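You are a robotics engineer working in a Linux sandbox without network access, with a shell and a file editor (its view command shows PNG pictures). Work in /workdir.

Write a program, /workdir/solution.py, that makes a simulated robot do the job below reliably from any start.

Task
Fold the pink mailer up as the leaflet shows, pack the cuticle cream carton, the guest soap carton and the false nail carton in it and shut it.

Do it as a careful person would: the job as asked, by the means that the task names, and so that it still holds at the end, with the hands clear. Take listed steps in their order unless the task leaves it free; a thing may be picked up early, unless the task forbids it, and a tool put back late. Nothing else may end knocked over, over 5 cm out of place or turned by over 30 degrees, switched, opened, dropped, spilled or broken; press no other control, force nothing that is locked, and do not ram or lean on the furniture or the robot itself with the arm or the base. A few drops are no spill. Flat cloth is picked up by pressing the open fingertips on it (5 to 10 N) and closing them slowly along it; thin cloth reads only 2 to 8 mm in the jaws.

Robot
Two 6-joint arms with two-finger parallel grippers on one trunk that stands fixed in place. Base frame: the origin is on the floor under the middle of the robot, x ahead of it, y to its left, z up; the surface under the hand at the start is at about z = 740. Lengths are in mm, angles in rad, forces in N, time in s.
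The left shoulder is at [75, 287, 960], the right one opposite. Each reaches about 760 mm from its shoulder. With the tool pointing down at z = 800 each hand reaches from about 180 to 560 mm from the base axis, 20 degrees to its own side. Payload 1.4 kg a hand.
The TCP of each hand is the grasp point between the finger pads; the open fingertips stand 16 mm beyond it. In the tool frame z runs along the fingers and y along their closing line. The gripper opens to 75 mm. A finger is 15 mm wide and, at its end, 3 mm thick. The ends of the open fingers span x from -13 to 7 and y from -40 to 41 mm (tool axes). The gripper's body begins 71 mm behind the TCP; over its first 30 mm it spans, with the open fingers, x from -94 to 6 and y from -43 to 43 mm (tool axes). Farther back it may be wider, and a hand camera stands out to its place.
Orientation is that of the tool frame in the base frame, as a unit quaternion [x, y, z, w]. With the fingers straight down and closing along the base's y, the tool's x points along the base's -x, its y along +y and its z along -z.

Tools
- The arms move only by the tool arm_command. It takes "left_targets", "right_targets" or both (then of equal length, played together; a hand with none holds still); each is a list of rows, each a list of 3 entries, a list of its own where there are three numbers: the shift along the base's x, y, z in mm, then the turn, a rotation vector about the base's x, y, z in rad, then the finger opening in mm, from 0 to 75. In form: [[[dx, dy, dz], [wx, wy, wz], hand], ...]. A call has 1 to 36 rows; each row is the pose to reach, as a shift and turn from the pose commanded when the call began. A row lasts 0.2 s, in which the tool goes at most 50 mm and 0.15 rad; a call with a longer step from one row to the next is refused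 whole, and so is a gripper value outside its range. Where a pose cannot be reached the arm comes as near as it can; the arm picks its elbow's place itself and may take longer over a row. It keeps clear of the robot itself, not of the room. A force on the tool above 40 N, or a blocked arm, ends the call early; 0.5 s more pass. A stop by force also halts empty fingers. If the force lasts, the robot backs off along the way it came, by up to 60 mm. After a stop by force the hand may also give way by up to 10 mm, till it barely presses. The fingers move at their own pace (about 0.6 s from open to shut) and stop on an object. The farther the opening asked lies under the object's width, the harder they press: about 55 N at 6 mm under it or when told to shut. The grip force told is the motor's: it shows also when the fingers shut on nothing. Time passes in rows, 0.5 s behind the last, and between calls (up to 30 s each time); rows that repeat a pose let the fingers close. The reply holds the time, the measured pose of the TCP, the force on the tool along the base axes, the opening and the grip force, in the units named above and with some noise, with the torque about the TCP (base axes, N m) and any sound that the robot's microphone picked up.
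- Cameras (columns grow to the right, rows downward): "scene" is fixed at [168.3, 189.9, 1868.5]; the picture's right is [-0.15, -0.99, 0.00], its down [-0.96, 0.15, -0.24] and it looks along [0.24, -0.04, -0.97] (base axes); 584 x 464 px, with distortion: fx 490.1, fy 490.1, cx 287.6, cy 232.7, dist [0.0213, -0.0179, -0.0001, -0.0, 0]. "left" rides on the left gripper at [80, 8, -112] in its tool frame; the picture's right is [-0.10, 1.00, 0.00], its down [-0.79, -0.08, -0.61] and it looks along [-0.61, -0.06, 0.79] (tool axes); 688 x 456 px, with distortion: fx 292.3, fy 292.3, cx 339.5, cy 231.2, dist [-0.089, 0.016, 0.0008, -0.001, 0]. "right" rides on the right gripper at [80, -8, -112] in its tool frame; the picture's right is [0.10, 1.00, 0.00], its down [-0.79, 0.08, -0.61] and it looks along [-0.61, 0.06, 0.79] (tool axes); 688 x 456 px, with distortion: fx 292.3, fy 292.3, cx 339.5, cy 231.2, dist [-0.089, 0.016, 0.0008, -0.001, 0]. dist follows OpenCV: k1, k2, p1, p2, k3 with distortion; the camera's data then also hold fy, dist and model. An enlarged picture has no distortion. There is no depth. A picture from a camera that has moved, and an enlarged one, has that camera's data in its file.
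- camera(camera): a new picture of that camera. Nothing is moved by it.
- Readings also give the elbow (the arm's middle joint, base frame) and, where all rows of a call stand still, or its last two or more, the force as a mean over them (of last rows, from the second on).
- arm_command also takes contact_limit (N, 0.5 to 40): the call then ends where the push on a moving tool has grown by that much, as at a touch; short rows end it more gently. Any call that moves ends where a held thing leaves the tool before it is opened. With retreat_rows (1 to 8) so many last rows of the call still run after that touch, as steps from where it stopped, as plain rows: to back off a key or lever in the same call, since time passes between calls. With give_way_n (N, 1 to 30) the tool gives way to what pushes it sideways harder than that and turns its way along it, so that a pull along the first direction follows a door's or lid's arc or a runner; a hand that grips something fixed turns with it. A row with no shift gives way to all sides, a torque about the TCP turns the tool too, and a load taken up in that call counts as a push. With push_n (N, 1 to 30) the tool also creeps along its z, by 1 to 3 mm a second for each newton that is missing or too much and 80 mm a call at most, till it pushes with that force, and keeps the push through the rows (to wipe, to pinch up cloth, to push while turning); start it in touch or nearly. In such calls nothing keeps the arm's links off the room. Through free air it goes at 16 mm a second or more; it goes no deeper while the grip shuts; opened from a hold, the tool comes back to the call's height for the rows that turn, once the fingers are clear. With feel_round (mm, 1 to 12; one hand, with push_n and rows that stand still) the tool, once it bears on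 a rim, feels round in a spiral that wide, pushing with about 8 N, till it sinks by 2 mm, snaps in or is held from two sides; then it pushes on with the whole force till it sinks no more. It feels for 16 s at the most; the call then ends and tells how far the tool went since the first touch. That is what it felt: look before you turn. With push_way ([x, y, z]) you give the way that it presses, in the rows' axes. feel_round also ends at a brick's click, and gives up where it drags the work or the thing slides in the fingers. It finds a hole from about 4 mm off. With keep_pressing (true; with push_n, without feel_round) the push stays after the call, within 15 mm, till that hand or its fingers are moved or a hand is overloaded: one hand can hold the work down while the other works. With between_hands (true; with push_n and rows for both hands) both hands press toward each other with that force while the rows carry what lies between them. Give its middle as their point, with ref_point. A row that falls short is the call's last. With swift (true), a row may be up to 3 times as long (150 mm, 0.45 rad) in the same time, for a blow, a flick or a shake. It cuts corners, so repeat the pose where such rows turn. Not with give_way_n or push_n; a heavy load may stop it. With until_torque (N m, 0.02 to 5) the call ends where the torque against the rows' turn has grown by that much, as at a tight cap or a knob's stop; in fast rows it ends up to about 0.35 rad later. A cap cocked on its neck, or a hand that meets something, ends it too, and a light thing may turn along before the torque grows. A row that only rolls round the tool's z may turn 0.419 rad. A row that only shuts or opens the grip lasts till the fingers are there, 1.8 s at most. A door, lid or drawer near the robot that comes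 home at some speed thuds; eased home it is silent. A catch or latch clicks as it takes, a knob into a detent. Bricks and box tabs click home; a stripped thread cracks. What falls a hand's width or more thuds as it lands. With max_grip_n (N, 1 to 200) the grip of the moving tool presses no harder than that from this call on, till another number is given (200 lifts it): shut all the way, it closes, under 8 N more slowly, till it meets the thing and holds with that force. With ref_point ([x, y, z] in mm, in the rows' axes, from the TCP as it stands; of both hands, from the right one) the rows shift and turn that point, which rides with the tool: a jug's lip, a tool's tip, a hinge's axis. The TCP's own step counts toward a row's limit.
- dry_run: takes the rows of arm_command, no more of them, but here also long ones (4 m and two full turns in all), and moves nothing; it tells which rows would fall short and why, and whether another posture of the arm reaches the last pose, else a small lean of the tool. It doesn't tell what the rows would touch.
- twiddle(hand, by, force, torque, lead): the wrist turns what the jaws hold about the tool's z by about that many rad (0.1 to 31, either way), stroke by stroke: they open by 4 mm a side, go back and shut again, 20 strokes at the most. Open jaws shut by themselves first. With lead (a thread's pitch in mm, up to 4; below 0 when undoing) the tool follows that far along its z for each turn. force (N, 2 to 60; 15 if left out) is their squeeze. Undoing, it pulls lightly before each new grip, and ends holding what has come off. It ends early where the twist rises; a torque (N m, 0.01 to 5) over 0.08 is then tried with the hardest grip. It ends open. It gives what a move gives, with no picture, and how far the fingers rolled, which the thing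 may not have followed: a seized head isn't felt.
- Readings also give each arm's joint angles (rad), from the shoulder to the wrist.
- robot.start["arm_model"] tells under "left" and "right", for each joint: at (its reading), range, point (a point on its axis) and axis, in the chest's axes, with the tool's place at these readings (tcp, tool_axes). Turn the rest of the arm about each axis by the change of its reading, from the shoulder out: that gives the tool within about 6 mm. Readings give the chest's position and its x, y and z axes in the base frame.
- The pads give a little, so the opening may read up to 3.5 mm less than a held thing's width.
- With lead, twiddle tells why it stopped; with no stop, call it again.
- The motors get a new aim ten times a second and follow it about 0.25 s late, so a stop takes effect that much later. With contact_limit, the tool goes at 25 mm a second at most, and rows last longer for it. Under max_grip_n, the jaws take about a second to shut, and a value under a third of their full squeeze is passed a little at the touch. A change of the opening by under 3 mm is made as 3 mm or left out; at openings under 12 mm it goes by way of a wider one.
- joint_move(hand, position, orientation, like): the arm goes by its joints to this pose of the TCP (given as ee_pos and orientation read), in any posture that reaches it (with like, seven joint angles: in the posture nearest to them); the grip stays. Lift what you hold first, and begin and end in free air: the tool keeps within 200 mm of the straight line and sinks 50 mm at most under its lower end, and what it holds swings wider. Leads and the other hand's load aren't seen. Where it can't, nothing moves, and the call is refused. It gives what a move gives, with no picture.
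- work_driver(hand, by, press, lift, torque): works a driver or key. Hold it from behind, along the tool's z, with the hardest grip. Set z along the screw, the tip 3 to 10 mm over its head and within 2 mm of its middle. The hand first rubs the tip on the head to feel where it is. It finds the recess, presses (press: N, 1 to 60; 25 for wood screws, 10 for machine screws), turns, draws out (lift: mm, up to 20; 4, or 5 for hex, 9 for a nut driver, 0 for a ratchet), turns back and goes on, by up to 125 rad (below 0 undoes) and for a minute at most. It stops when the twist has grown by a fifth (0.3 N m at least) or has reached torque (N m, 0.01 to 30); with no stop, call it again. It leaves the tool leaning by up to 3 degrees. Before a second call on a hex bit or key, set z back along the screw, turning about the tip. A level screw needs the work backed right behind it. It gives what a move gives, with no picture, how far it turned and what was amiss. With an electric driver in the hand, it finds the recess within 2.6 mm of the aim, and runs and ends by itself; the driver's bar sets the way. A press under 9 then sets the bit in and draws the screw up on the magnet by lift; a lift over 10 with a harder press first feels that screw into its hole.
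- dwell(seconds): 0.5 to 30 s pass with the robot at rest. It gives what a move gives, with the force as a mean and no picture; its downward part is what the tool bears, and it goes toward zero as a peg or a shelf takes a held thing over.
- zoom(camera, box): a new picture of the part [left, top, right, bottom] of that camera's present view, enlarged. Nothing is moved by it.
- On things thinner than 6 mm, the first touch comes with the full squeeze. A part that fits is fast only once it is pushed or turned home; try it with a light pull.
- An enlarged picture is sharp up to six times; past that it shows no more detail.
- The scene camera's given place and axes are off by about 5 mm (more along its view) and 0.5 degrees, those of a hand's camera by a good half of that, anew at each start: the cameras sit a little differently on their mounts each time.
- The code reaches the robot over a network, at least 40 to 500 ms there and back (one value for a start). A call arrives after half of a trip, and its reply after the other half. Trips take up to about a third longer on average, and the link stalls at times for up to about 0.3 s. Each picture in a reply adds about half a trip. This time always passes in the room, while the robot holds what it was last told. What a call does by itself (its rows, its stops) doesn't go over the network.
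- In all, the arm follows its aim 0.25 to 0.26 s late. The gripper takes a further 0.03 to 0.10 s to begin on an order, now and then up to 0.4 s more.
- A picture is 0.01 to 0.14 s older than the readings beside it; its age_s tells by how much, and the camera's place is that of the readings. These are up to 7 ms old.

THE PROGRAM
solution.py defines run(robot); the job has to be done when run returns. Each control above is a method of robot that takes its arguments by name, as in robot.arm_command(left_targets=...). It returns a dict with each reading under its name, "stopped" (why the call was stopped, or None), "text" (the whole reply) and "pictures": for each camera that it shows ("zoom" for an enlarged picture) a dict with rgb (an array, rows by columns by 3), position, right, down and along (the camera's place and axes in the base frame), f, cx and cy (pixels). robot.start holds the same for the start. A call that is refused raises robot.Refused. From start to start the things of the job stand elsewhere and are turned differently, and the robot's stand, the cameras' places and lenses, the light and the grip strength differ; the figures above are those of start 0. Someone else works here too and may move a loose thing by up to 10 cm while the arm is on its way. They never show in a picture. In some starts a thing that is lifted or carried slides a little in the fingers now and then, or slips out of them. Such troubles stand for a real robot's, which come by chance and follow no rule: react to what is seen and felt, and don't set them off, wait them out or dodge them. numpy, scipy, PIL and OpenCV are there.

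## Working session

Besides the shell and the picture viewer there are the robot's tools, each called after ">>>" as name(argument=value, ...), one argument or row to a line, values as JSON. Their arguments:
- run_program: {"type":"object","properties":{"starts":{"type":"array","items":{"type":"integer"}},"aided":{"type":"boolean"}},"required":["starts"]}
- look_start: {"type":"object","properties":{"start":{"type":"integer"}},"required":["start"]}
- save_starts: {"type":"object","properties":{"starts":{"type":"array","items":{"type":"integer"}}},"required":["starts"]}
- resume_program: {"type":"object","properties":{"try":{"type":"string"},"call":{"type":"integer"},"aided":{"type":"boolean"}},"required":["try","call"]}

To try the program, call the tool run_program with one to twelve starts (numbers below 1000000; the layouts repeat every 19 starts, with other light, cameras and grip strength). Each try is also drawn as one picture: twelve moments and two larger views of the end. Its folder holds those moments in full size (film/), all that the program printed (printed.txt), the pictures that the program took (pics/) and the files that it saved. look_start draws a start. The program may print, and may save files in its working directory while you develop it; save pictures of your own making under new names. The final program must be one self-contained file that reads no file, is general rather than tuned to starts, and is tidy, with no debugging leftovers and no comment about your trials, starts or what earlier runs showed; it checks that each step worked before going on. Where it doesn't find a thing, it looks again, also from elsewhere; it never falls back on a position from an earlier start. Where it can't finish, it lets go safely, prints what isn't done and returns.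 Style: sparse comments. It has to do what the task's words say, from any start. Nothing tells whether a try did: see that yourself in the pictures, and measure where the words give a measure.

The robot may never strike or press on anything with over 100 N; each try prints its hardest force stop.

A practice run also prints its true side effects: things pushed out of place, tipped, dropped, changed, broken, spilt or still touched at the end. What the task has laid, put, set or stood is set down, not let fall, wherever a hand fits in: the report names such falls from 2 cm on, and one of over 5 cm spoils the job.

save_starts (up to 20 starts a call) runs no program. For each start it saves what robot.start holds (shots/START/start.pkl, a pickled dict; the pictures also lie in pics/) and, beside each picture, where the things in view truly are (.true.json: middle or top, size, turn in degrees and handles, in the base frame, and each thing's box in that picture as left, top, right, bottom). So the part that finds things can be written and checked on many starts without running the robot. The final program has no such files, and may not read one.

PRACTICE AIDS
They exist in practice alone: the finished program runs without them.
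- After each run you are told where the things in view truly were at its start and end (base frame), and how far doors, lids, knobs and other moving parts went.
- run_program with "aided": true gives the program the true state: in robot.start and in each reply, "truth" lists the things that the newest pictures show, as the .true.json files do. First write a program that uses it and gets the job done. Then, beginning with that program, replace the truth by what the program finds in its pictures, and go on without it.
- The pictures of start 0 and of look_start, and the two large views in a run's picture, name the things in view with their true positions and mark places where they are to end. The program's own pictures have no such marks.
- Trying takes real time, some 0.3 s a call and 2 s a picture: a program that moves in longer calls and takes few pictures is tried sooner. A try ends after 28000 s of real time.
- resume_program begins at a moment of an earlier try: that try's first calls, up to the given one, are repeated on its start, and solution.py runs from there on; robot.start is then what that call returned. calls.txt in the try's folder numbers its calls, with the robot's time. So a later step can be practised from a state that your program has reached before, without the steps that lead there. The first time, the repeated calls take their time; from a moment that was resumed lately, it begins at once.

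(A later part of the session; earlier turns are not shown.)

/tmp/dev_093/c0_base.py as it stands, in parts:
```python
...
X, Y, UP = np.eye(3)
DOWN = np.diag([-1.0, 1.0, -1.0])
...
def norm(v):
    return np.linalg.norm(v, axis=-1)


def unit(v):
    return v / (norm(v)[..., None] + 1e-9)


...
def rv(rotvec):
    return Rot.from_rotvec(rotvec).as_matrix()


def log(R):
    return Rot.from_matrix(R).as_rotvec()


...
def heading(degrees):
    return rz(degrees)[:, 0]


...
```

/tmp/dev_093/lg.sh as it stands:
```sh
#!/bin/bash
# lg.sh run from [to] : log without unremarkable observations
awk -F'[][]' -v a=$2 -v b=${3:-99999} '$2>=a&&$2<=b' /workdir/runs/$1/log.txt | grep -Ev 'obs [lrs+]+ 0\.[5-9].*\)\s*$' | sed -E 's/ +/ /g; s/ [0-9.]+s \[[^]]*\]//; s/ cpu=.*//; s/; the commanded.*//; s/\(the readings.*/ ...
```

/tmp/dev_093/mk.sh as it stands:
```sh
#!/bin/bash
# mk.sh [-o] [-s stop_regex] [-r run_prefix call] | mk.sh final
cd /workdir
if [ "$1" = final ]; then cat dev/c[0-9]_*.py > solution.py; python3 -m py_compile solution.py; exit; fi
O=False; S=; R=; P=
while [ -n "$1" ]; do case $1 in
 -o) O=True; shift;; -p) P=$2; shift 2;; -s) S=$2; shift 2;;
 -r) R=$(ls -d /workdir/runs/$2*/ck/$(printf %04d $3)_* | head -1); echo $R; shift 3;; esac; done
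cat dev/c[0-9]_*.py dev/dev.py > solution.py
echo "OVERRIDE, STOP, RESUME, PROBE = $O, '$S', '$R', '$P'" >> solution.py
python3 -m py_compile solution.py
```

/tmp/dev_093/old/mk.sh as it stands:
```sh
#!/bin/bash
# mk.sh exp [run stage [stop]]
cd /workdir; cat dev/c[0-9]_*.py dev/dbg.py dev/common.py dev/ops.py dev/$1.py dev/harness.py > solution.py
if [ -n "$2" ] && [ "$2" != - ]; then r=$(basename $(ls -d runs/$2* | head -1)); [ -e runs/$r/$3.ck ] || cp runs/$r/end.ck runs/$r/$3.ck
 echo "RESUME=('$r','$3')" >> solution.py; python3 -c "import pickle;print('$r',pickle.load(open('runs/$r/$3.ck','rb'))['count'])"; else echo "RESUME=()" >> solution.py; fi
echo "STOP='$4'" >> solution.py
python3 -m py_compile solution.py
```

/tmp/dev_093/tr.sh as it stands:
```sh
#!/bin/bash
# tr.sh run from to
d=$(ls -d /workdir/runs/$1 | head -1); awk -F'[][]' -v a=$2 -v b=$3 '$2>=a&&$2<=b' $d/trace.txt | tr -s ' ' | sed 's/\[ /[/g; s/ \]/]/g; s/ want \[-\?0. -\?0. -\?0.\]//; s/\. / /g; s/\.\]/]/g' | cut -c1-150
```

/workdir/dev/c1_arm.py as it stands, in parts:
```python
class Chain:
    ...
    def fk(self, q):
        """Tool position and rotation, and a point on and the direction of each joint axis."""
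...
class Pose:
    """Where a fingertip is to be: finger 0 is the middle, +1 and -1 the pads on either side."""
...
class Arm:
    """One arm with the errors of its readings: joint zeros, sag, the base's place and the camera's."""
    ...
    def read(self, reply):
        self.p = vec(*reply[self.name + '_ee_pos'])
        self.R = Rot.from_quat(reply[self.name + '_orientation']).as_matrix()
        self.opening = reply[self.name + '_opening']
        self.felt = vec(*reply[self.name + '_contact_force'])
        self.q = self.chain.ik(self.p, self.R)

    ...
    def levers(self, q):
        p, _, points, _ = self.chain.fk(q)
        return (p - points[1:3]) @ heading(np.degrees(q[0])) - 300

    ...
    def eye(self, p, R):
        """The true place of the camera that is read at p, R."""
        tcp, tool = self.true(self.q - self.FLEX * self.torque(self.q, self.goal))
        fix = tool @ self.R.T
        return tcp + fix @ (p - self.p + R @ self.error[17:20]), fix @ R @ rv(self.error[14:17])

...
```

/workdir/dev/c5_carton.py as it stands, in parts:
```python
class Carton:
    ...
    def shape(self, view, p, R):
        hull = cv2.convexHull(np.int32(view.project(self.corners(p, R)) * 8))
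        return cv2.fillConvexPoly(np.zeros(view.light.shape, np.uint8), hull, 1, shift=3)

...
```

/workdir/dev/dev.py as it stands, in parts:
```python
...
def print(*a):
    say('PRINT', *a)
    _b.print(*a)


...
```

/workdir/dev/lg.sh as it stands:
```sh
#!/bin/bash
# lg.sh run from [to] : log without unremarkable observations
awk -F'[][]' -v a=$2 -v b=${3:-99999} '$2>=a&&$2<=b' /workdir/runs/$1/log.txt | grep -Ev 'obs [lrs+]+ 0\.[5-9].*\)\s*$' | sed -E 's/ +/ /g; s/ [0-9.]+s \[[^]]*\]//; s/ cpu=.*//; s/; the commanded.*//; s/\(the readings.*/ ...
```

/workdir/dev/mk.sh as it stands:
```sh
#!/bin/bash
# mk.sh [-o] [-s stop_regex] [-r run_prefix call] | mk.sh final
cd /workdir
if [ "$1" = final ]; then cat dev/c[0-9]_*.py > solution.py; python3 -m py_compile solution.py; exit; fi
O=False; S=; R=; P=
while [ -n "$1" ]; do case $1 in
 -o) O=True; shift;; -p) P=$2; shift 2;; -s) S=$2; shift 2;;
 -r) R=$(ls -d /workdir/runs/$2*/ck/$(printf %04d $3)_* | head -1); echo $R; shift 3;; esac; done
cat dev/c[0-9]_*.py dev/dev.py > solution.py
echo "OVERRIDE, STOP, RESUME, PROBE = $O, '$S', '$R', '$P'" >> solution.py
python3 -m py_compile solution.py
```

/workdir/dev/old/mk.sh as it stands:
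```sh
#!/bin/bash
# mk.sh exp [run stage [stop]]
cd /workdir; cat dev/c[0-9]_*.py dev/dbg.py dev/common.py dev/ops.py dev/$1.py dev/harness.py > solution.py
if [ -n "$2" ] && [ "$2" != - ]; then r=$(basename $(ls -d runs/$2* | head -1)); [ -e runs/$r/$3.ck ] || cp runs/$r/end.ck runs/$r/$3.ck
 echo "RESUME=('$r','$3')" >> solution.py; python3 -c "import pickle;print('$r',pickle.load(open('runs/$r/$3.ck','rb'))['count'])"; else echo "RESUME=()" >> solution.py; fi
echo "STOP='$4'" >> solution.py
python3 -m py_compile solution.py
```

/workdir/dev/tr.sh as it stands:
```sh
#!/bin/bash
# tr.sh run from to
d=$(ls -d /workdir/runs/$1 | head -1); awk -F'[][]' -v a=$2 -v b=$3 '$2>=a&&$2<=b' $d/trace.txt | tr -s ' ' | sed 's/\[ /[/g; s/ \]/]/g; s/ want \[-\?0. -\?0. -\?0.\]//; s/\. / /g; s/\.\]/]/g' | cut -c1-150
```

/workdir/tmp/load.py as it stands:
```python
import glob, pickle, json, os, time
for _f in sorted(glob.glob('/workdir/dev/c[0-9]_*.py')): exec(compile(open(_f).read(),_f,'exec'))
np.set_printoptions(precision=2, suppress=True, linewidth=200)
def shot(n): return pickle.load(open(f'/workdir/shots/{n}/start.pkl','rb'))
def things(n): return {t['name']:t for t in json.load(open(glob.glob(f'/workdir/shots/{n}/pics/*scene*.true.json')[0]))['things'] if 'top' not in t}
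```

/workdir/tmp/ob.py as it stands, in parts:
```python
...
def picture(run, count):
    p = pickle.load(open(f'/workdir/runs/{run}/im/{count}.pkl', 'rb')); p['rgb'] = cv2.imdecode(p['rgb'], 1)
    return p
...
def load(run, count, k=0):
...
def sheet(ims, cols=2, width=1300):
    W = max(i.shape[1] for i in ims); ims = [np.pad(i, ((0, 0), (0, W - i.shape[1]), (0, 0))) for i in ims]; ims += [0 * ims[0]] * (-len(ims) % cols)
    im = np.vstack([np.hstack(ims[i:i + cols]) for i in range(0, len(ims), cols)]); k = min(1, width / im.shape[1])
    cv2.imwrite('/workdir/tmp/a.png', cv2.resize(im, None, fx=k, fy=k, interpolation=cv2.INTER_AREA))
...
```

```bash
cd /workdir; cat > tmp/eyefit3.py <<'E'
exec(open('/workdir/tmp/ob.py').read().split("if __name__")[0])
from scipy.optimize import least_squares
import copy
def model(a, kind):
    def true(q):
        z = a.extra; ch = a.chain; q0 = q
        q = q + a.error[:6] + a.PLAY * -a.lead / a.FRICTION
        q[1:3] += a.error[6:8] * a.levers(q)
        if kind == 'gain': q = q + z[:6] * 0.02 * q0
        links = ch.links.copy()
        if kind == 'links': ch.links = links * (1 + z[:3] * 0.02)
        p, R = ch.fk(q)[:2]; ch.links = links
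        base, pivot = rv(a.error[8:11]), ch.foot + UP * 900
        p = base @ (p - pivot) + pivot + a.error[11:14]
        if kind == 'scale': p = p + (p - (380, 280, 850)) * z[:3] * 0.03
        if kind == 'ext': p = p + heading(np.degrees(q[0])) * z[0] * 10 * max(0, 0.3 - q0[2]) ** 2
        return p, base @ R
    return true
for run in sys.argv[1:]:
    D = pickle.load(open(f'/workdir/tmp/eyes/{run}.pkl', 'rb'))
    st = pickle.load(open(f'/workdir/runs/{run}/start.pkl', 'rb'))
    cam = 'left'
    a = Arm(cam, st); d = [x for x in D if x['cam'] == cam and x['share'] > 0.6 and x['n'] > 40]
    keep = []
    for x in d:
        if all(abs(x['q'] - y['q']).max() > 0.08 for y in keep): keep.append(x)
    d = keep
    e0 = d[-1]['err'].copy()
    for kind in ('none', 'gain', 'links', 'scale', 'ext'):
        a.true = model(a, kind)
        def res(z):
            a.error, a.extra = z[:20] * Arm.SPREAD, z[20:]; r = []
            for x in d:
                a.p, a.R, a.q, a.lead = x['ap'], x['aR'], x['q'], x['lead']; a.goal = Pose(UP, DOWN)
                p, R = a.eye(*x['told'])
                r.append(np.r_[x['p'] - p, np.degrees(log(x['R'] @ R.T))])
            return np.array(r)
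        s = least_squares(lambda z: np.r_[(res(z) * (1, 1, 1, 4, 4, 4)).ravel(), z * 0.1], np.r_[e0 / Arm.SPREAD, np.zeros(6)], max_nfev=8)
        v = s.x[:20] * Arm.SPREAD; r1 = res(s.x)
        print(run[4:], len(d), kind, 'rms', np.sqrt((r1 ** 2).mean(0)).round(1), 'max', abs(r1).max(0)[:3].round(0), np.degrees(v[:6]).round(1), v[11:14].round(), s.x[20:].round(1))
E
python3 tmp/eyefit3.py 096_start8 096_start37 096_start1 096_start31
```

```text
start8 30 none rms [3.5 2.1 1.4 0.2 0.3 0.3] max [12.  4.  3.] [-0.1 -0.2 -1.5  8.1  1.5 -0.8] [22. -4. -9.] [0. 0. 0. 0. 0. 0.]
start8 30 gain rms [2.7 1.8 1.1 0.2 0.3 0.3] max [10.  4.  2.] [ 0.  -0.5  0.8  6.5  1.2  1.4] [23. -4. -6.] [-0.3  0.7 -1.3 -0.5 -0.7 -0.1]
start8 30 links rms [2.3 1.8 1.3 0.2 0.3 0.3] max [8. 4. 3.] [-0.1  0.1 -1.8  7.9  1.6 -0. ] [ 27.  -4. -15.] [-1.6 -1.1 -3.7  0.   0.   0. ]
start8 30 scale rms [2.3 1.7 1.2 0.2 0.3 0.3] max [8. 4. 2.] [-0.1 -0.  -1.4  7.7  1.5  1.2] [ 20.  -3. -10.] [-1.1 -0.7 -0.2  0.   0.   0. ]
start8 30 ext rms [1.4 1.7 1.1 0.2 0.3 0.3] max [4. 4. 3.] [-15.7  -0.4   0.5   6.2   1.4   0.4] [27. -2. -7.] [-1.1  0.   0.   0.   0.   0. ]
start37 24 none rms [3.1 2.  1.4 0.2 0.3 0.3] max [8. 4. 4.] [ 0.2  1.2 -0.5  5.2 -1.4  1. ] [17. -1. -3.] [0. 0. 0. 0. 0. 0.]
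start37 24 gain rms [2.8 1.8 1.5 0.2 0.3 0.3] max [7. 3. 3.] [ 0.2  0.9  0.8  4.2 -1.6  3.7] [18. -1. -1.] [-0.1  0.6 -0.7 -0.6 -0.5 -0.1]
start37 24 links rms [2.4 1.8 1.5 0.2 0.3 0.3] max [6. 4. 4.] [ 0.2  1.3 -0.5  4.7 -1.4  1.1] [21. -2. -6.] [-0.9 -0.9 -1.7  0.   0.   0. ]
start37 24 scale rms [2.4 1.5 1.4 0.2 0.3 0.3] max [5. 3. 4.] [ 0.3  1.1  0.4  4.1 -1.4  0.2] [18. -2. -1.] [-1.  -0.2 -0.   0.   0.   0. ]
start37 24 ext rms [1.3 1.9 1.2 0.2 0.3 0.3] max [3. 4. 3.] [15.   0.7  1.3  3.5 -1.5  0.6] [22. -1. -3.] [-0.8  0.   0.   0.   0.   0. ]
start1 40 none rms [1.8 1.5 1.2 0.2 0.2 0.3] max [7. 4. 3.] [ 0.1  0.6 -0.4  4.7 -1.   2.2] [16.  3. -3.] [0. 0. 0. 0. 0. 0.]
start1 40 gain rms [1.6 1.4 1.1 0.2 0.2 0.3] max [6. 3. 2.] [ 0.1  0.8  0.3  4.3 -1.2  3.3] [16.  3. -2.] [-0.2  0.3 -0.4 -0.2 -0.4 -0.1]
start1 40 links rms [1.6 1.4 1.2 0.3 0.2 0.3] max [6. 4. 3.] [ 0.1  0.8 -0.7  4.7 -1.1  2.2] [18.  3. -5.] [-0.5 -0.5 -1.7  0.   0.   0. ]
start1 40 scale rms [1.6 1.4 1.2 0.2 0.2 0.3] max [6. 3. 3.] [ 0.1  0.7 -0.3  4.5 -1.1  2.3] [15.  3. -3.] [-0.4 -0.3  0.   0.   0.   0. ]
start1 40 ext rms [1.2 1.4 1.3 0.2 0.2 0.3] max [4. 4. 3.] [-0.4  0.5  0.4  3.9 -1.1  1.6] [18.  3. -2.] [-0.9  0.   0.   0.   0.   0. ]
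start31 34 none rms [1.5 1.5 1.2 0.2 0.2 0.3] max [4. 3. 3.] [-0.   0.4  0.8 -2.2 -0.5  1.9] [-7.  3.  4.] [0. 0. 0. 0. 0. 0.]
start31 34 gain rms [1.4 1.4 1.1 0.2 0.2 0.3] max [3. 3. 2.] [ 0.   0.6  0.7 -1.9 -0.7  1.4] [-8.  2.  3.] [-0.3  0.4  0.   0.  -0.3 -0. ]
start31 34 links rms [1.5 1.4 1.2 0.2 0.2 0.3] max [4. 3. 2.] [ 0.   0.4  0.5 -2.  -0.5  2.2] [-7.  2.  1.] [-0.  -0.2 -1.5  0.   0.   0. ]
start31 34 scale rms [1.5 1.5 1.1 0.2 0.2 0.3] max [4. 3. 3.] [-0.   0.4  0.9 -2.3 -0.5  1.8] [-7.  3.  4.] [-0.1 -0.1  0.4  0.   0.   0. ]
start31 34 ext rms [1.5 1.5 1.2 0.2 0.2 0.3] max [3. 3. 3.] [-0.2  0.4  0.9 -2.2 -0.5  1.8] [-7.  3.  4.] [-0.  0.  0.  0.  0.  0.]
```

```bash
cd /workdir; cat > tmp/eyefit4.py <<'E'
exec(open('/workdir/tmp/ob.py').read().split("if __name__")[0])
from scipy.optimize import least_squares
def model(a, kind):
    def true(q):
        z = a.extra; ch = a.chain; q0 = q
        q = q + a.error[:6] + a.PLAY * -a.lead / a.FRICTION
        q[1:3] += a.error[6:8] * a.levers(q)
        p, R, pts, _ = ch.fk(q)
        base, pivot = rv(a.error[8:11]), ch.foot + UP * 900
        p = base @ (p - pivot) + pivot + a.error[11:14]
        th = q0[2] + ch.bend; u = unit(pts[3] - pts[1])
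        if kind: p = p + u * z[0] * 15 / (1 + (th / kind[0]) ** kind[1])
        return p, base @ R
    return true
for run in sys.argv[1:]:
  D = pickle.load(open(f'/workdir/tmp/eyes/{run}.pkl', 'rb'))
  st = pickle.load(open(f'/workdir/runs/{run}/start.pkl', 'rb'))
  for cam in ('left', 'right'):
    a = Arm(cam, st); d = [x for x in D if x['cam'] == cam and x['share'] > 0.6 and x['n'] > 40]
    keep = []
    for x in d:
        if all(abs(x['q'] - y['q']).max() > 0.08 for y in keep): keep.append(x)
    d = keep
    e0 = d[-1]['err'].copy(); out = []
    for kind in (None, (0.5, 2), (0.5, 4), (0.8, 4)):
        a.true = model(a, kind)
        def res(z):
            a.error, a.extra = z[:20] * Arm.SPREAD, z[20:]; r = []
            for x in d:
                a.p, a.R, a.q, a.lead = x['ap'], x['aR'], x['q'], x['lead']; a.goal = Pose(UP, DOWN)
                p, R = a.eye(*x['told'])
                r.append(np.r_[x['p'] - p, np.degrees(log(x['R'] @ R.T))])
            return np.array(r)
        s = least_squares(lambda z: np.r_[(res(z) * (1, 1, 1, 4, 4, 4)).ravel(), z * 0.5], np.r_[e0 / Arm.SPREAD, 0], max_nfev=5)
        v = s.x[:20] * Arm.SPREAD; r1 = res(s.x)
        out.append('%.2f/%.0f s%.0f' % (np.sqrt((r1[:, :3] ** 2).sum(1).mean()), norm(r1[:, :3]).max(), 15 * s.x[20]))
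    print(run[4:], cam[0], len(d), ' | '.join(out), np.degrees(v[:6]).round(1), v[11:14].round(), 'th', np.sort([np.degrees(x['q'][2] + a.chain.bend) for x in d]).round()[:5])
E
python3 tmp/eyefit4.py 096_start8 096_start37 096_start1 096_start19 096_start34 096_start29 096_start32 096_start36
```

```text
start8 l 30 4.31/12 s0 | 2.81/6 s-30 | 3.07/8 s-26 | 2.87/6 s-17 [-2.7 -0.6  0.   6.7  1.4  0. ] [ 27.  -2. -10.] th [25. 29. 36. 51. 67.]
start8 r 15 1.43/3 s0 | 1.38/2 s-6 | 1.42/3 s-3 | 1.39/2 s-4 [-0.2  0.1  0.4 -3.9  1.1 -0.2] [-12.   3.   3.] th [21. 25. 30. 32. 33.]
start37 l 24 4.01/8 s0 | 2.79/6 s-24 | 2.72/6 s-23 | 2.79/6 s-13 [ 1.9  0.6  1.   3.8 -1.5 -1. ] [22. -1. -4.] th [27. 29. 31. 51. 52.]
start37 r 11 1.69/3 s0 | 1.69/3 s1 | 1.68/3 s1 | 1.69/3 s1 [-0.   1.7 -0.7 -1.4  0.5  0.9] [-5.  1.  4.] th [24. 44. 49. 52. 52.]
start1 l 40 2.66/7 s0 | 2.28/4 s-14 | 2.26/4 s-16 | 2.28/4 s-7 [ 0.2  0.4  0.2  4.1 -1.1  2.1] [18.  3. -3.] th [30. 32. 36. 37. 45.]
start1 r 27 2.24/4 s0 | 2.19/5 s5 | 2.20/5 s3 | 2.20/5 s2 [-0.3  0.6 -0.1  0.4  1.8  1.9] [ 1. -2.  0.] th [22. 23. 28. 33. 44.]
start19 l 31 2.05/4 s0 | 2.02/4 s-3 | 2.04/4 s-2 | 2.02/4 s-2 [ 0.   0.4  0.6  0.3 -0.8  0.7] [4. 3. 0.] th [24. 26. 34. 42. 46.]
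start19 r 25 2.30/4 s0 | 2.30/4 s2 | 2.30/4 s2 | 2.30/4 s1 [ 0.3 -0.5  0.7  3.3 -0.6 -4.1] [16. -2. -4.] th [29. 29. 36. 38. 45.]
start34 l 34 2.46/7 s0 | 2.36/7 s-5 | 2.37/7 s-5 | 2.38/7 s-3 [-0.   0.2  0.8  1.2  0.8 -0.9] [10. -3. -2.] th [20. 29. 30. 42. 45.]
start34 r 26 2.14/4 s0 | 2.13/4 s2 | 2.13/4 s1 | 2.13/4 s1 [-0.1 -0.1  0.9  2.7  0.2  2.9] [14.  3. -4.] th [24. 31. 34. 41. 42.]
start29 l 32 2.48/4 s0 | 2.47/4 s-2 | 2.47/4 s-1 | 2.47/4 s-1 [0.  0.7 0.5 1.2 0.3 1.5] [8. 1. 0.] th [28. 33. 44. 46. 52.]
start29 r 33 2.24/4 s0 | 2.20/4 s5 | 2.22/4 s3 | 2.18/4 s3 [ 0.6 -0.4 -0.5  0.2 -1.3 -1. ] [-1. -1. -2.] th [24. 30. 32. 32. 37.]
start32 l 42 2.10/4 s0 | 2.02/4 s-5 | 2.03/4 s-4 | 2.03/4 s-2 [ 0.3  0.5  0.7 -0.4 -1.  -3.6] [ 3. -4.  0.] th [20. 29. 30. 39. 43.]
start32 r 24 2.44/4 s0 | 2.38/4 s6 | 2.40/4 s4 | 2.40/4 s3 [-0.   0.6 -0.3  0.4  0.9 -0.3] [ 1. -1. -2.] th [24. 29. 31. 44. 45.]
start36 l 46 2.46/7 s0 | 2.41/7 s-4 | 2.42/7 s-3 | 2.42/7 s-2 [ 0.4  0.1  0.7  0.7 -1.7 -0.1] [5. 3. 1.] th [25. 25. 27. 32. 40.]
start36 r 24 2.13/4 s0 | 2.12/4 s2 | 2.11/4 s2 | 2.12/4 s1 [-0.1 -0.7  0.8 -0.7  0.9  0.5] [-1.  1. -2.] th [15. 26. 27. 29. 29.]
```

```bash
cd /workdir; bash dev/lg.sh 096_start31 225 335 | cut -c1-150; bash dev/tr.sh 096_start31 274 284 | cut -c1-110; echo; bash dev/lg.sh 096_start1 240 420 | cut -c1-150; bash dev/tr.sh 096_start1 296 316 | cut -c1-110
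```

```text
[238] obs l+s 0.74 d(-2,6,0.3) back=67~0 bearL=-4~2
[238] == force_back t=420
[258] obs l+s 0.79 d(-2,6,0.2) back=95~0 bearL=-40~1 bearR=-38~8/-39
[258] == force_front t=461
[277] obs l+s 0.67 d(-2,6,0.1) front=92~0/92 lid=-13~0/1! fearL=-38~1/-38 wingL=-13~1/2! fearR=-39~1/-38 bearR=-41~9/-38
[277] == tuck_ear_1_back t=502
[282] obs r+s 0.60 d(-3,6,0.1) back=95~0/80! lid=-13~0/1! flap=0~0/18!
[301] obs l+s 0.58 d(-4,2,0.0) back=88~1/80! lid=-4~2 bearL=-36~1/-38 wingL=-18~1/2!
[325] obs l+s 0.75 d(-2,5,-0.0) back=90~1/80! lid=-9~2/-2! bearL=88~8 wingL=-12~2/1!
[328] obs l+s 0.76 d(-2,6,0.0) back=90~1/80! bearL=84~1 wingL=-12~2/1!
[328] == tuck_ear_1_front t=582
[332] obs l+s 0.75 d(-2,6,0.1) back=86~1/80! lid=-4~1 bearL=87~0
[274] leave<force_front l tip [-63.4 -53.9 100.4] err [7.1 0.4 -0.1] F [0.6 -0.3 -2.3] g 27.8 
[275] go<survey l tip [-61.6 91.3 124.8] err [-6.6 1.3 -0.2] F [-2.6 -2.4 -0.7] g 0.0 
[278] leave<free r tip [3.4 -187.9 44.5] err [2.7 4.3 -1.2] F [0.4 0.1 -2.4] g 75.1 
[279] go<park l tip [-201.5 286.1 190.7] err [-0.3 0.5 0.7] F [-1 -4.6 -1.7] g 75.1 
[280] go<approach r tip [-16.8 -55.4 55.8] err [-1.8 -1.4 4.2] F [-1.2 -6.3 0.9] g 0.0 
[283] approach<hold r tip [-16.8 -57.2 51.9] err [-1.8 -3.2 0.4] F [0.5 2.3 0.4] g 0.0 
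[284] settle<approach r tip [-14.9 -56.4 51.2] err [0.1 -2.4 -0.3] F [-0.3 -0.4 0.4] g 0.0 

[247] obs l+s 0.75 d(1,-3,-0.1) front=18~0/18 back=33~1/33
[247] == swing_back t=428
[280] obs l+s 0.71 d(1,-3,-0.1) back=67~0 bearL=-4~3
[280] == force_back t=485
[300] obs l+s 0.78 d(1,-3,-0.0) back=96~0 bearL=-41~1 bearR=-41~6/-39
[300] == force_front t=527
[322] obs l+s 0.70 d(1,-4,-0.2) front=90~0/90 lid=-7~0 flap=0~0/25! fearL=-31~1/-32 wingL=-11~1/2! fearR=-32~1/-32 bearR=-48~8/-39!
[322] == tuck_ear_1_back t=572
[327] obs r+s 0.64 d(1,-4,-0.3) back=96~0/85! lid=-7~0/1! flap=0~0/25! bearR=-45~1/-39!
[344] obs l+s 0.48 d(-1,-7,-0.3) back=88~2/80! lid=-3~2 bearL=-37~1/-39 wingL=-25~2/2! bearR=-45~1/-39!
[366] obs l+s 0.79 d(2,-4,-0.5) back=86~1/80! bearL=88~10 wingL=-8~2/1! bearR=-45~1/-39!
[369] obs l+s 0.80 d(2,-4,-0.5) back=84~1/80! lid=1~1 bearL=83~1 wingL=-7~2/1! bearR=-45~1/-39!
[369] == tuck_ear_1_front t=647
[373] obs l+s 0.74 d(1,-3,-0.4) back=83~1/80! bearR=-45~1/-39!
[394] obs l+s 0.69 d(1,-4,-0.5) back=83~0/80! fearL=91~11/92 wingL=-7~1/1! bearR=-44~1/-39!
[397] obs l+s 0.70 d(1,-3,-0.5) wingL=-6~1/1! bearR=-44~1/-39!
[397] == right_back t=695
[401] obs l+s 0.52 d(2,-3,-0.5) back=78~0/80 lid=4~0/-2! wingL=-5~0/1! bearR=-44~1/-39!
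[405] settle<approach left hand out of reach, approached as far as the arm can: row 1 (row 1: joint 4 at its end (1 is at the shoulder); short by 4.0 
[405] PRINT Trying again: left hand out of reach, approached as far as the arm can: row 1 (row 1: joint 4 at its end (1 is at the shoulder); short by 
[412] obs l+s 0.75 d(1,-4,-0.5) lid=6~1/-2! flap=0~-0/21! bearL=91~8/83! wingL=-0~2/1 bearR=-39~0
[416] obs r+s 0.76 d(1,-4,-0.5) lid=6~0/-2! flap=0~0/21! bearL=82~1 wingL=-3~1
[417] == right_back t=751
[296] overbend<force_back l tip [142.7 15 49.7] err [2.8 0 2] F [-4.7 -1 1.3] g 0.0 
[297] leave<force_back l tip [152.9 196.3 100.9] err [0.3 1.2 1.2] F [2.1 1.7 0.6] g 0.0 
[298] go<survey l tip [-54.7 89.4 124.8] err [0.3 -0.6 -0.2] F [3 0 0.3] g 0.0 
[301] go<approach l tip [-116.3 -55.6 57.5] err [0.1 -0.6 -0.8] F [-0.2 0.4 1.6] g 74.5 
[304] approach<sweep l tip [-115.8 -54.6 57.6] err [0.6 0.4 -0.8] F [0.9 0 -2.4] g 74.5 
[305] settle<approach l tip [-117.2 -54.1 58.1] err [-0.8 0.9 -0.3] F [2.7 0.3 -1.4] g 74.5 
[306] settle<approach l tip [-116.6 -55.2 57.9] err [-0.2 -0.2 -0.4] F [0.1 2.2 0.1] g 74.5 
[307] sweep<force_front l tip [-118.9 -57.3 6.8] err [-2.5 -2.3 -1.5] F [-2.3 1.4 1.5] g 74.5 
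[308] settle<sweep l tip [-116.4 -56.2 7.1] err [0 -1.2 -1.2] F [-1.5 -0.3 -0.8] g 74.5 
[309] settle<sweep l tip [-114.2 -54.2 8.1] err [2.2 0.8 -0.2] F [0.8 -0.8 -1.9] g 74.5 
[310] settle<sweep l tip [-114.3 -54.4 8.1] err [2.1 0.6 -0.2] F [1.7 0.7 -0.4] g 74.5 
[311] sweep<force_front l tip [-110.1 -54.1 10] err [0.3 0.9 1.6] want [3.4 -0 0.4] F [-1.1 2.8 0.3] g 74.9 
[312] sweep<force_front l tip [-4.3 -52.4 39.7] err [7.8 2.6 5.7] want [3 -0 -3.8] F [-5.5 0.9 7.2] g 27.5 
[313] overbend<force_front l tip [-1.4 -52.2 34] err [6.6 2.8 5.9] want [4 0 -6.9] F [-10.3 0.2 16.3] g 27.5 
[314] overbend<force_front l tip [0.1 -51.1 29.1] err [5.4 3.9 5.6] want [4.9 -0 -11] F [-13.2 0.2 21] g 27.5 
[315] overbend<force_front l tip [1.9 -52.2 25.5] err [5.6 2.8 6.1] want [4.6 0 -13.2] F [-14 3.2 28.6] g 27.4
[316] overbend<force_front l tip [3.2 -57.2 22.5] err [5.7 -2.2 6.5] want [3.6 -0 -13.5] F [-10.5 0.7 26.8] g 
```

```bash
cd /workdir; bash dev/mk.sh -p 'sweep|overbend|leave' -s tuck_ear -r 096_start1 300
```

```text
/workdir/runs/096_start1/ck/0300_force_front.pkl
```

>>> resume_program(
  try="096_start1",
  call=300,
  aided=true,
)

```text
start 1: the program ran to its end; ended at 600 s after 74 calls; force stops 0; side effects: gift right inner is still touched; picture: runs/097_start1/film.png
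truly, at the start (base frame, mm): pink mailer middle [401.0, 115.0, 741.0], turned -65.0 degrees; cuticle cream carton middle [411.0, -260.0, 753.0], turned 120.0 degrees; pink mailer top [405.0, 117.0, 743.0], turned -65.0 degrees; guest soap carton middle [359.0, -290.0, 752.0], turned 120.0 degrees; false nail carton middle [305.0, -320.0, 752.0], turned 120.0 degrees; pink mailer front wall middle [326.0, 81.0, 741.0], turned to 0.0 degrees (shut 90.0, open 0.0); pink mailer right front ear middle [372.0, -17.0, 741.0], turned to -0.0 degrees (shut 90.0, open 0.0); pink mailer left front ear middle [282.0, 179.0, 741.0], turned to -0.0 degrees (shut 90.0, open 0.0); gift tray middle [359.0, -290.0, 746.0], turned 120.0 degrees; pink mailer right outer wall middle [451.0, 6.0, 741.0], turned to -0.0 degrees (shut 90.0, open 0.0); pink mailer right wall top middle [466.0, -25.0, 741.0], turned to -0.0 degrees (shut 90.0, open 0.0); pink mailer left outer wall middle [351.0, 224.0, 741.0], turned to -0.0 degrees (shut 90.0, open 0.0); pink mailer right inner wall middle [480.0, -56.0, 741.0], turned to -0.0 degrees (shut 90.0, open 0.0); pink mailer left wall top middle [336.0, 256.0, 741.0], turned to -0.0 degrees (shut 90.0, open 0.0); pink mailer back wall middle [477.0, 150.0, 741.0], turned to -0.0 degrees (shut 90.0, open 0.0); pink mailer right back ear middle [520.0, 52.0, 741.0], turned to 0.0 degrees (shut 90.0, open 0.0)
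truly, at the end (base frame, mm): pink mailer middle [352.0, 270.0, 742.0], turned -105.0 degrees; cuticle cream carton middle [411.0, -260.0, 753.0], turned 120.0 degrees; pink mailer top [356.0, 269.0, 743.0], turned -105.0 degrees; guest soap carton middle [359.0, -290.0, 752.0], turned 120.0 degrees; false nail carton middle [305.0, -320.0, 752.0], turned 120.0 degrees; pink mailer right inner wall middle [304.0, 88.0, 741.0], turned to 0.2 degrees (shut 90.0, open 0.0); pink mailer right wall top middle [313.0, 121.0, 741.0], turned to -0.2 degrees (shut 90.0, open 0.0); pink mailer right outer wall middle [322.0, 154.0, 742.0], turned to 0.0 degrees (shut 90.0, open 0.0); pink mailer left front ear middle [318.0, 386.0, 773.0], turned to -37.6 degrees (shut 90.0, open 0.0); pink mailer right front ear middle [265.0, 187.0, 773.0], turned to -37.6 degrees (shut 90.0, open 0.0); pink mailer right back ear middle [393.0, 154.0, 770.0], turned to -39.2 degrees (shut 90.0, open 0.0); pink mailer left lid wing middle [439.0, 351.0, 854.0], turned to 1.5 degrees (shut 90.0, open 0.0); pink mailer front wall middle [305.0, 283.0, 773.0], turned to 94.6 degrees (shut 90.0, open 0.0); pink mailer right lid wing middle [388.0, 157.0, 854.0], turned to 0.2 degrees (shut 90.0, open 0.0); pink mailer left outer wall middle [383.0, 386.0, 742.0], turned to -0.0 degrees (shut 90.0, open 0.0); pink mailer tuck flap middle [408.0, 256.0, 929.0], turned to 27.3 degrees (shut 90.0, open 0.0)
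truly, parts that move: pink mailer front wall turns from 90 (shut) to 0 (open) degrees: 0 at the start, 0 to 161.6 on the way, 94.6 at the end; pink mailer right front ear turns from 90 (shut) to 0 (open) degrees: -0 at the start, -73.5 to -0 on the way, -37.6 at the end; pink mailer left front ear turns from 90 (shut) to 0 (open) degrees: -0 at the start, -73.5 to -0 on the way, -37.6 at the end; pink mailer right outer wall turns from 90 (shut) to 0 (open) degrees: -0 at the start, -2.5 to 1 on the way, 0 at the end; pink mailer right wall top turns from 90 (shut) to 0 (open) degrees: -0 at the start, -0.3 to 1.2 on the way, -0.2 at the end; pink mailer left outer wall turns from 90 (shut) to 0 (open) degrees: -0 at the start, -0 to 0.3 on the way, -0 at the end; pink mailer right inner wall turns from 90 (shut) to 0 (open) degrees: -0 at the start, -0 to 1.7 on the way, 0.2 at the end; pink mailer left wall top turns from 90 (shut) to 0 (open) degrees: -0 at the start, -0 to -0 on the way, 0 at the end
```

```bash
cd /workdir; grep -E "probe|obs" runs/097_start1/log.txt | tr -s ' ' | sed -E 's/ou-?[0-9]+ to-?[0-9]+ in-?[0-9]+ //; s/\. / /g' | cut -c1-130
```

```text
[303] obs l+s 0.78 0.2s [348 268 -14.] d(1,-3,-0.0) front=18~0/18 back=96~0/95 bearL=-41~0 bearR=-41~0/-39
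[308] probe sweep [-117 -57 8.] [0 1 2.] 74.5 ou-0 fe0 fr18 ba95 li1
[314] probe sweep [-110 -54 11.] [-5 2 0.] 74.9 ou0 fe0 fr20 ba95 li1
[317] probe sweep [-102 -53 23.] [-4 2 -2.] 75.1 fe0 fr33 ba95 li1 fl0
[320] probe sweep [-90 -53 38.] [-4 1 -2.] 54.2 fe0 fr47 ba95 li1 fl0
[323] probe sweep [-70 -53 51.] [-3 0 -2.] 34.6 fe0 fr68 ba95 li1 fl0
[326] probe sweep [-54 -54 56.] [-6 2 0.] 28.1 fe0 fr86 ba95 li1 fl0
[329] probe sweep [-42 -54 54.] [-6 2 -1.] 28.1 fe0 fr98 ba95 li1 fl0
[332] probe sweep [-30 -54 50.] [-5 2 0.] 28.1 fe0 fr110 ba95 li1 fl0
[335] probe sweep [-14 -54 43.] [-3 0 3.] 27.7 fe0 fr128 ba95 li1 fl0
[338] probe sweep [ -5 -53 39.] [-7 1 8.] 28.3 wi2 fr137 ba94 li1 fl0
[341] probe overbend [ -1 -54 34.] [-10 4 16.] 28.1 fe-13 fr143 ba87 li9 fl11
[344] probe overbend [ 1 -54 29.] [-12 4 17.] 28.1 fe-24 fr148 ba81 li12 fl23
[347] probe overbend [ 3 -54 25.] [-10 5 23.] 27.7 fe-37 fr152 ba80 li9 fl35
[350] probe overbend [ 5 -54 21.] [-7 4 22.] 27.7 fe-61 fr158 ba80 li4 fl49
[353] probe overbend [ 9 -53 18.] [-4 1 16.] 27.5 fe-74 fr162 ba80 li1 fl55
[356] probe overbend [ -3 -53 34.] [ 2 -1 -0.] 27.7 fe-38 fr141 ba83 li1 fl27
[359] probe overbend [-19 -53 49.] [-1 -1 -2.] 27.7 fe-38 fr120 ba83 li1 fl27
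[362] probe overbend [-44 -52 56.] [ 3 -1 -1.] 27.7 fe-38 fr95 ba83 li1 fl27
[365] probe overbend [-62 -54 53.] [-3 -1 -1.] 27.7 fe-38 fr95 ba83 li1 fl27
[368] probe leave [-61 -52 55.] [ 1 -0 -2.] 27.7 fe-38 fr95 ba83 li1 fl27
[371] probe leave [-65 -51 107.] [-1 -1 -2.] 27.7 fe-38 fr95 ba83 li1 fl27
[374] obs l+s 0.68 1.2s [353 266 -15.] d(1,-4,-0.3) front=94~0/95 lid=-9~0 flap=0~0/27! fearL=-37~0/-38 wingL=-12~1/2! fearR=-38~1
```

```bash
cd /workdir; bash dev/tr.sh 096_start8 150 190 | grep -E "peel|land" | cut -c1-120; grep -E "^\[(1[3-9][0-9]|2[0-9][0-9])\].*obs" runs/096_start8/log.txt | tr -s ' ' | cut -c1-100 | tail -22; cat > tmp/sh.py <<'E'
exec(open('/workdir/tmp/ob.py').read().split("if __name__")[0])
ims=[]
for c in sys.argv[2:]:
    im=np.ascontiguousarray(picture(sys.argv[1], c)['rgb'][:, :, ::-1]); ims.append(cv2.resize(im, None, fx=456 / im.shape[0], fy=456 / im.shape[0]))
sheet(ims, 3, 1300)
E
ls runs/096_start33/im | sort -n | head -8 | tr '\n' ' '; python3 tmp/sh.py 096_start33 $(ls runs/096_start33/im | sort -n | sed 's/.pkl//' | sed -n 2,7p)
```

```text
[150] land<peel l tip [-45.6 40.8 2.5] err [-0.1 0.8 1.2] F [-1.2 -1.5 4.2] g 75.0 
[151] land<peel l tip [-46 40.3 1.9] err [-0.5 0.3 2.1] F [-0.2 -0.8 16.5] g 74.9 
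[152] land<peel l tip [-51.1 45 1] err [-6.8 3.5 -2] want [0 0 -15] F [1.2 -2 4.7] g 75.0 
[153] peel<peel_front l tip [-52.1 45.2 1] err [-7.8 3.7 -1.9] want [0 0 -15] F [-1.7 2.4 15.2] g 64.7 
[154] peel<peel_front l tip [-46.9 45.2 -1.1] err [-2.6 3.8 -4.9] want [0 0 -15] F [-1.8 0 8] g 49.1 
[155] peel<peel_front l tip [-57.2 43.6 -0.9] err [-12.9 2.2 -3.8] want [0 0 -15] F [-4.8 3.3 28.4] g 74.1 
[156] peel<peel_front l tip [-53.5 44.8 0.7] err [-9.3 3.4 -2.3] want [0 0 -15] F [-0.2 3.7 18.5] g 51.7 
[157] peel<peel_front l tip [-50.7 44.4 -4.1] err [-6.4 3 -8.7] want [0 0 -15] F [-2.9 -0.1 9.6] g 48.2 
[158] peel<peel_front l tip [-50.1 43.7 -4.3] err [-5.8 2.3 -7.2] want [0 0 -15] F [3.8 2.3 9.9] g 48.6 stopped in row 6
[174] approach<peel l tip [-43.7 40.9 41.7] err [1.8 0.9 -1.1] F [0.6 1.4 -1.7] g 74.9 
[176] land<peel l tip [-48.5 37.5 9.8] err [-3 -2.5 -1] F [0 0.3 2.3] g 74.9 
[177] settle<land l tip [-46.3 39.8 9.5] err [-0.8 -0.2 -1.3] F [-0.2 1.8 -0.8] g 74.9 
[178] settle<land l tip [-44.2 40.6 10.7] err [1.3 0.6 -0.1] F [0.5 0.5 -2.7] g 74.9 
[179] settle<land l tip [-43.2 41.1 11.5] err [2.3 1.1 0.7] F [0 -0.4 0] g 74.9 
[180] land<peel l tip [-46 40.6 4.3] err [-0.5 0.6 1.5] F [0.3 -0.2 2.4] g 74.9 
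[181] land<peel l tip [-45.8 40.1 2.2] err [-0.3 0.1 0.9] F [-1.8 -0.7 2.6] g 74.9 
[182] land<peel l tip [-46.4 40.2 1.7] err [-0.9 0.2 1.9] F [-0.7 -0.3 11.2] g 74.9 
[183] land<peel l tip [-51.3 44.2 1.1] err [-6.1 3.2 -1.3] want [0 0 -15] F [3.3 -0.5 3.7] g 75.0 
[184] peel<peel_front l tip [-53.7 44.6 1.2] err [-8.5 3.6 -1.2] want [0 0 -15] F [-0 1.9 14.8] g 63.4 
[185] peel<peel_front l tip [-47.3 45.2 -1.5] err [-2.2 4.2 -4.8] want [0 0 -15] F [-0 0.4 11.8] g 49.0 
[186] peel<peel_front l tip [-57.5 43.8 -0.1] err [-12.3 2.8 -2.5] want [0 0 -15] F [-2.8 2.2 25.6] g 74.2 
[187] peel<peel_front l tip [-55.6 44.7 0.5] err [-10.5 3.7 -2] want [0 0 -15] F [1.8 2.1 17.6] g 51.0 
[188] peel<peel_front l tip [-53.8 44.3 -4] err [-8.7 3.3 -8] want [0 0 -15] F [-4 0 10.2] g 47.3 
[189] peel<peel_front l tip [-66.2 41.7 -1.9] err [-21 0.7 -4.3] want [0 0 -15] F [-5.5 5.6 30.3] g 74.2 
[190] leave<peel l tip [-61.3 45.9 38] err [4.9 4.2 -0.1] F [-0.5 0.3 -2] g 74.8 
[139] obs l+s 0.76 0.2s [346. 267. -15.] d(3,6,0.8)
[142] obs l+s 0.75 0.0s [346. 267. -15.] d(3,6,0.8)
[165] obs l+s 0.77 0.5s [347. 265. -16.] d(3,6,0.1)
[169] obs r+s 0.76 0.1s [347. 265. -16.] d(3,6,0.1)
[173] obs l+s 0.79 0.0s [347. 265. -16.] d(3,6,0.1)
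[193] obs l+s 0.76 0.2s [342. 269. -16.] d(3,6,0.3)
[196] obs l+s 0.72 0.1s [342. 269. -16.] d(3,6,0.2)
[214] obs l+s 0.77 0.3s [351. 270. -16.] d(3,6,0.0)
[217] obs l+s 0.77 0.0s [351. 270. -16.] d(3,6,0.1)
[236] obs l+s 0.77 0.2s [348. 272. -16.] d(3,6,0.2)
[239] obs l+s 0.78 0.0s [347. 272. -16.] d(2,6,0.2)
[257] obs l+s 0.76 0.2s [343. 274. -15.] d(2,5,0.5)
[260] obs l+s 0.72 0.0s [343. 275. -15.] d(2,6,0.5)
[276] obs l+s 0.77 0.3s [351. 271. -15.] d(2,5,0.6)
[279] obs l+s 0.76 0.0s [351. 272. -15.] d(2,6,0.5)
[298] obs l+s 0.76 0.2s [350. 272. -16.] d(3,6,0.0) front=11~0/11
2.pkl 3.pkl 4.pkl 6.pkl 8.pkl 10.pkl 12.pkl 16.pkl 
```

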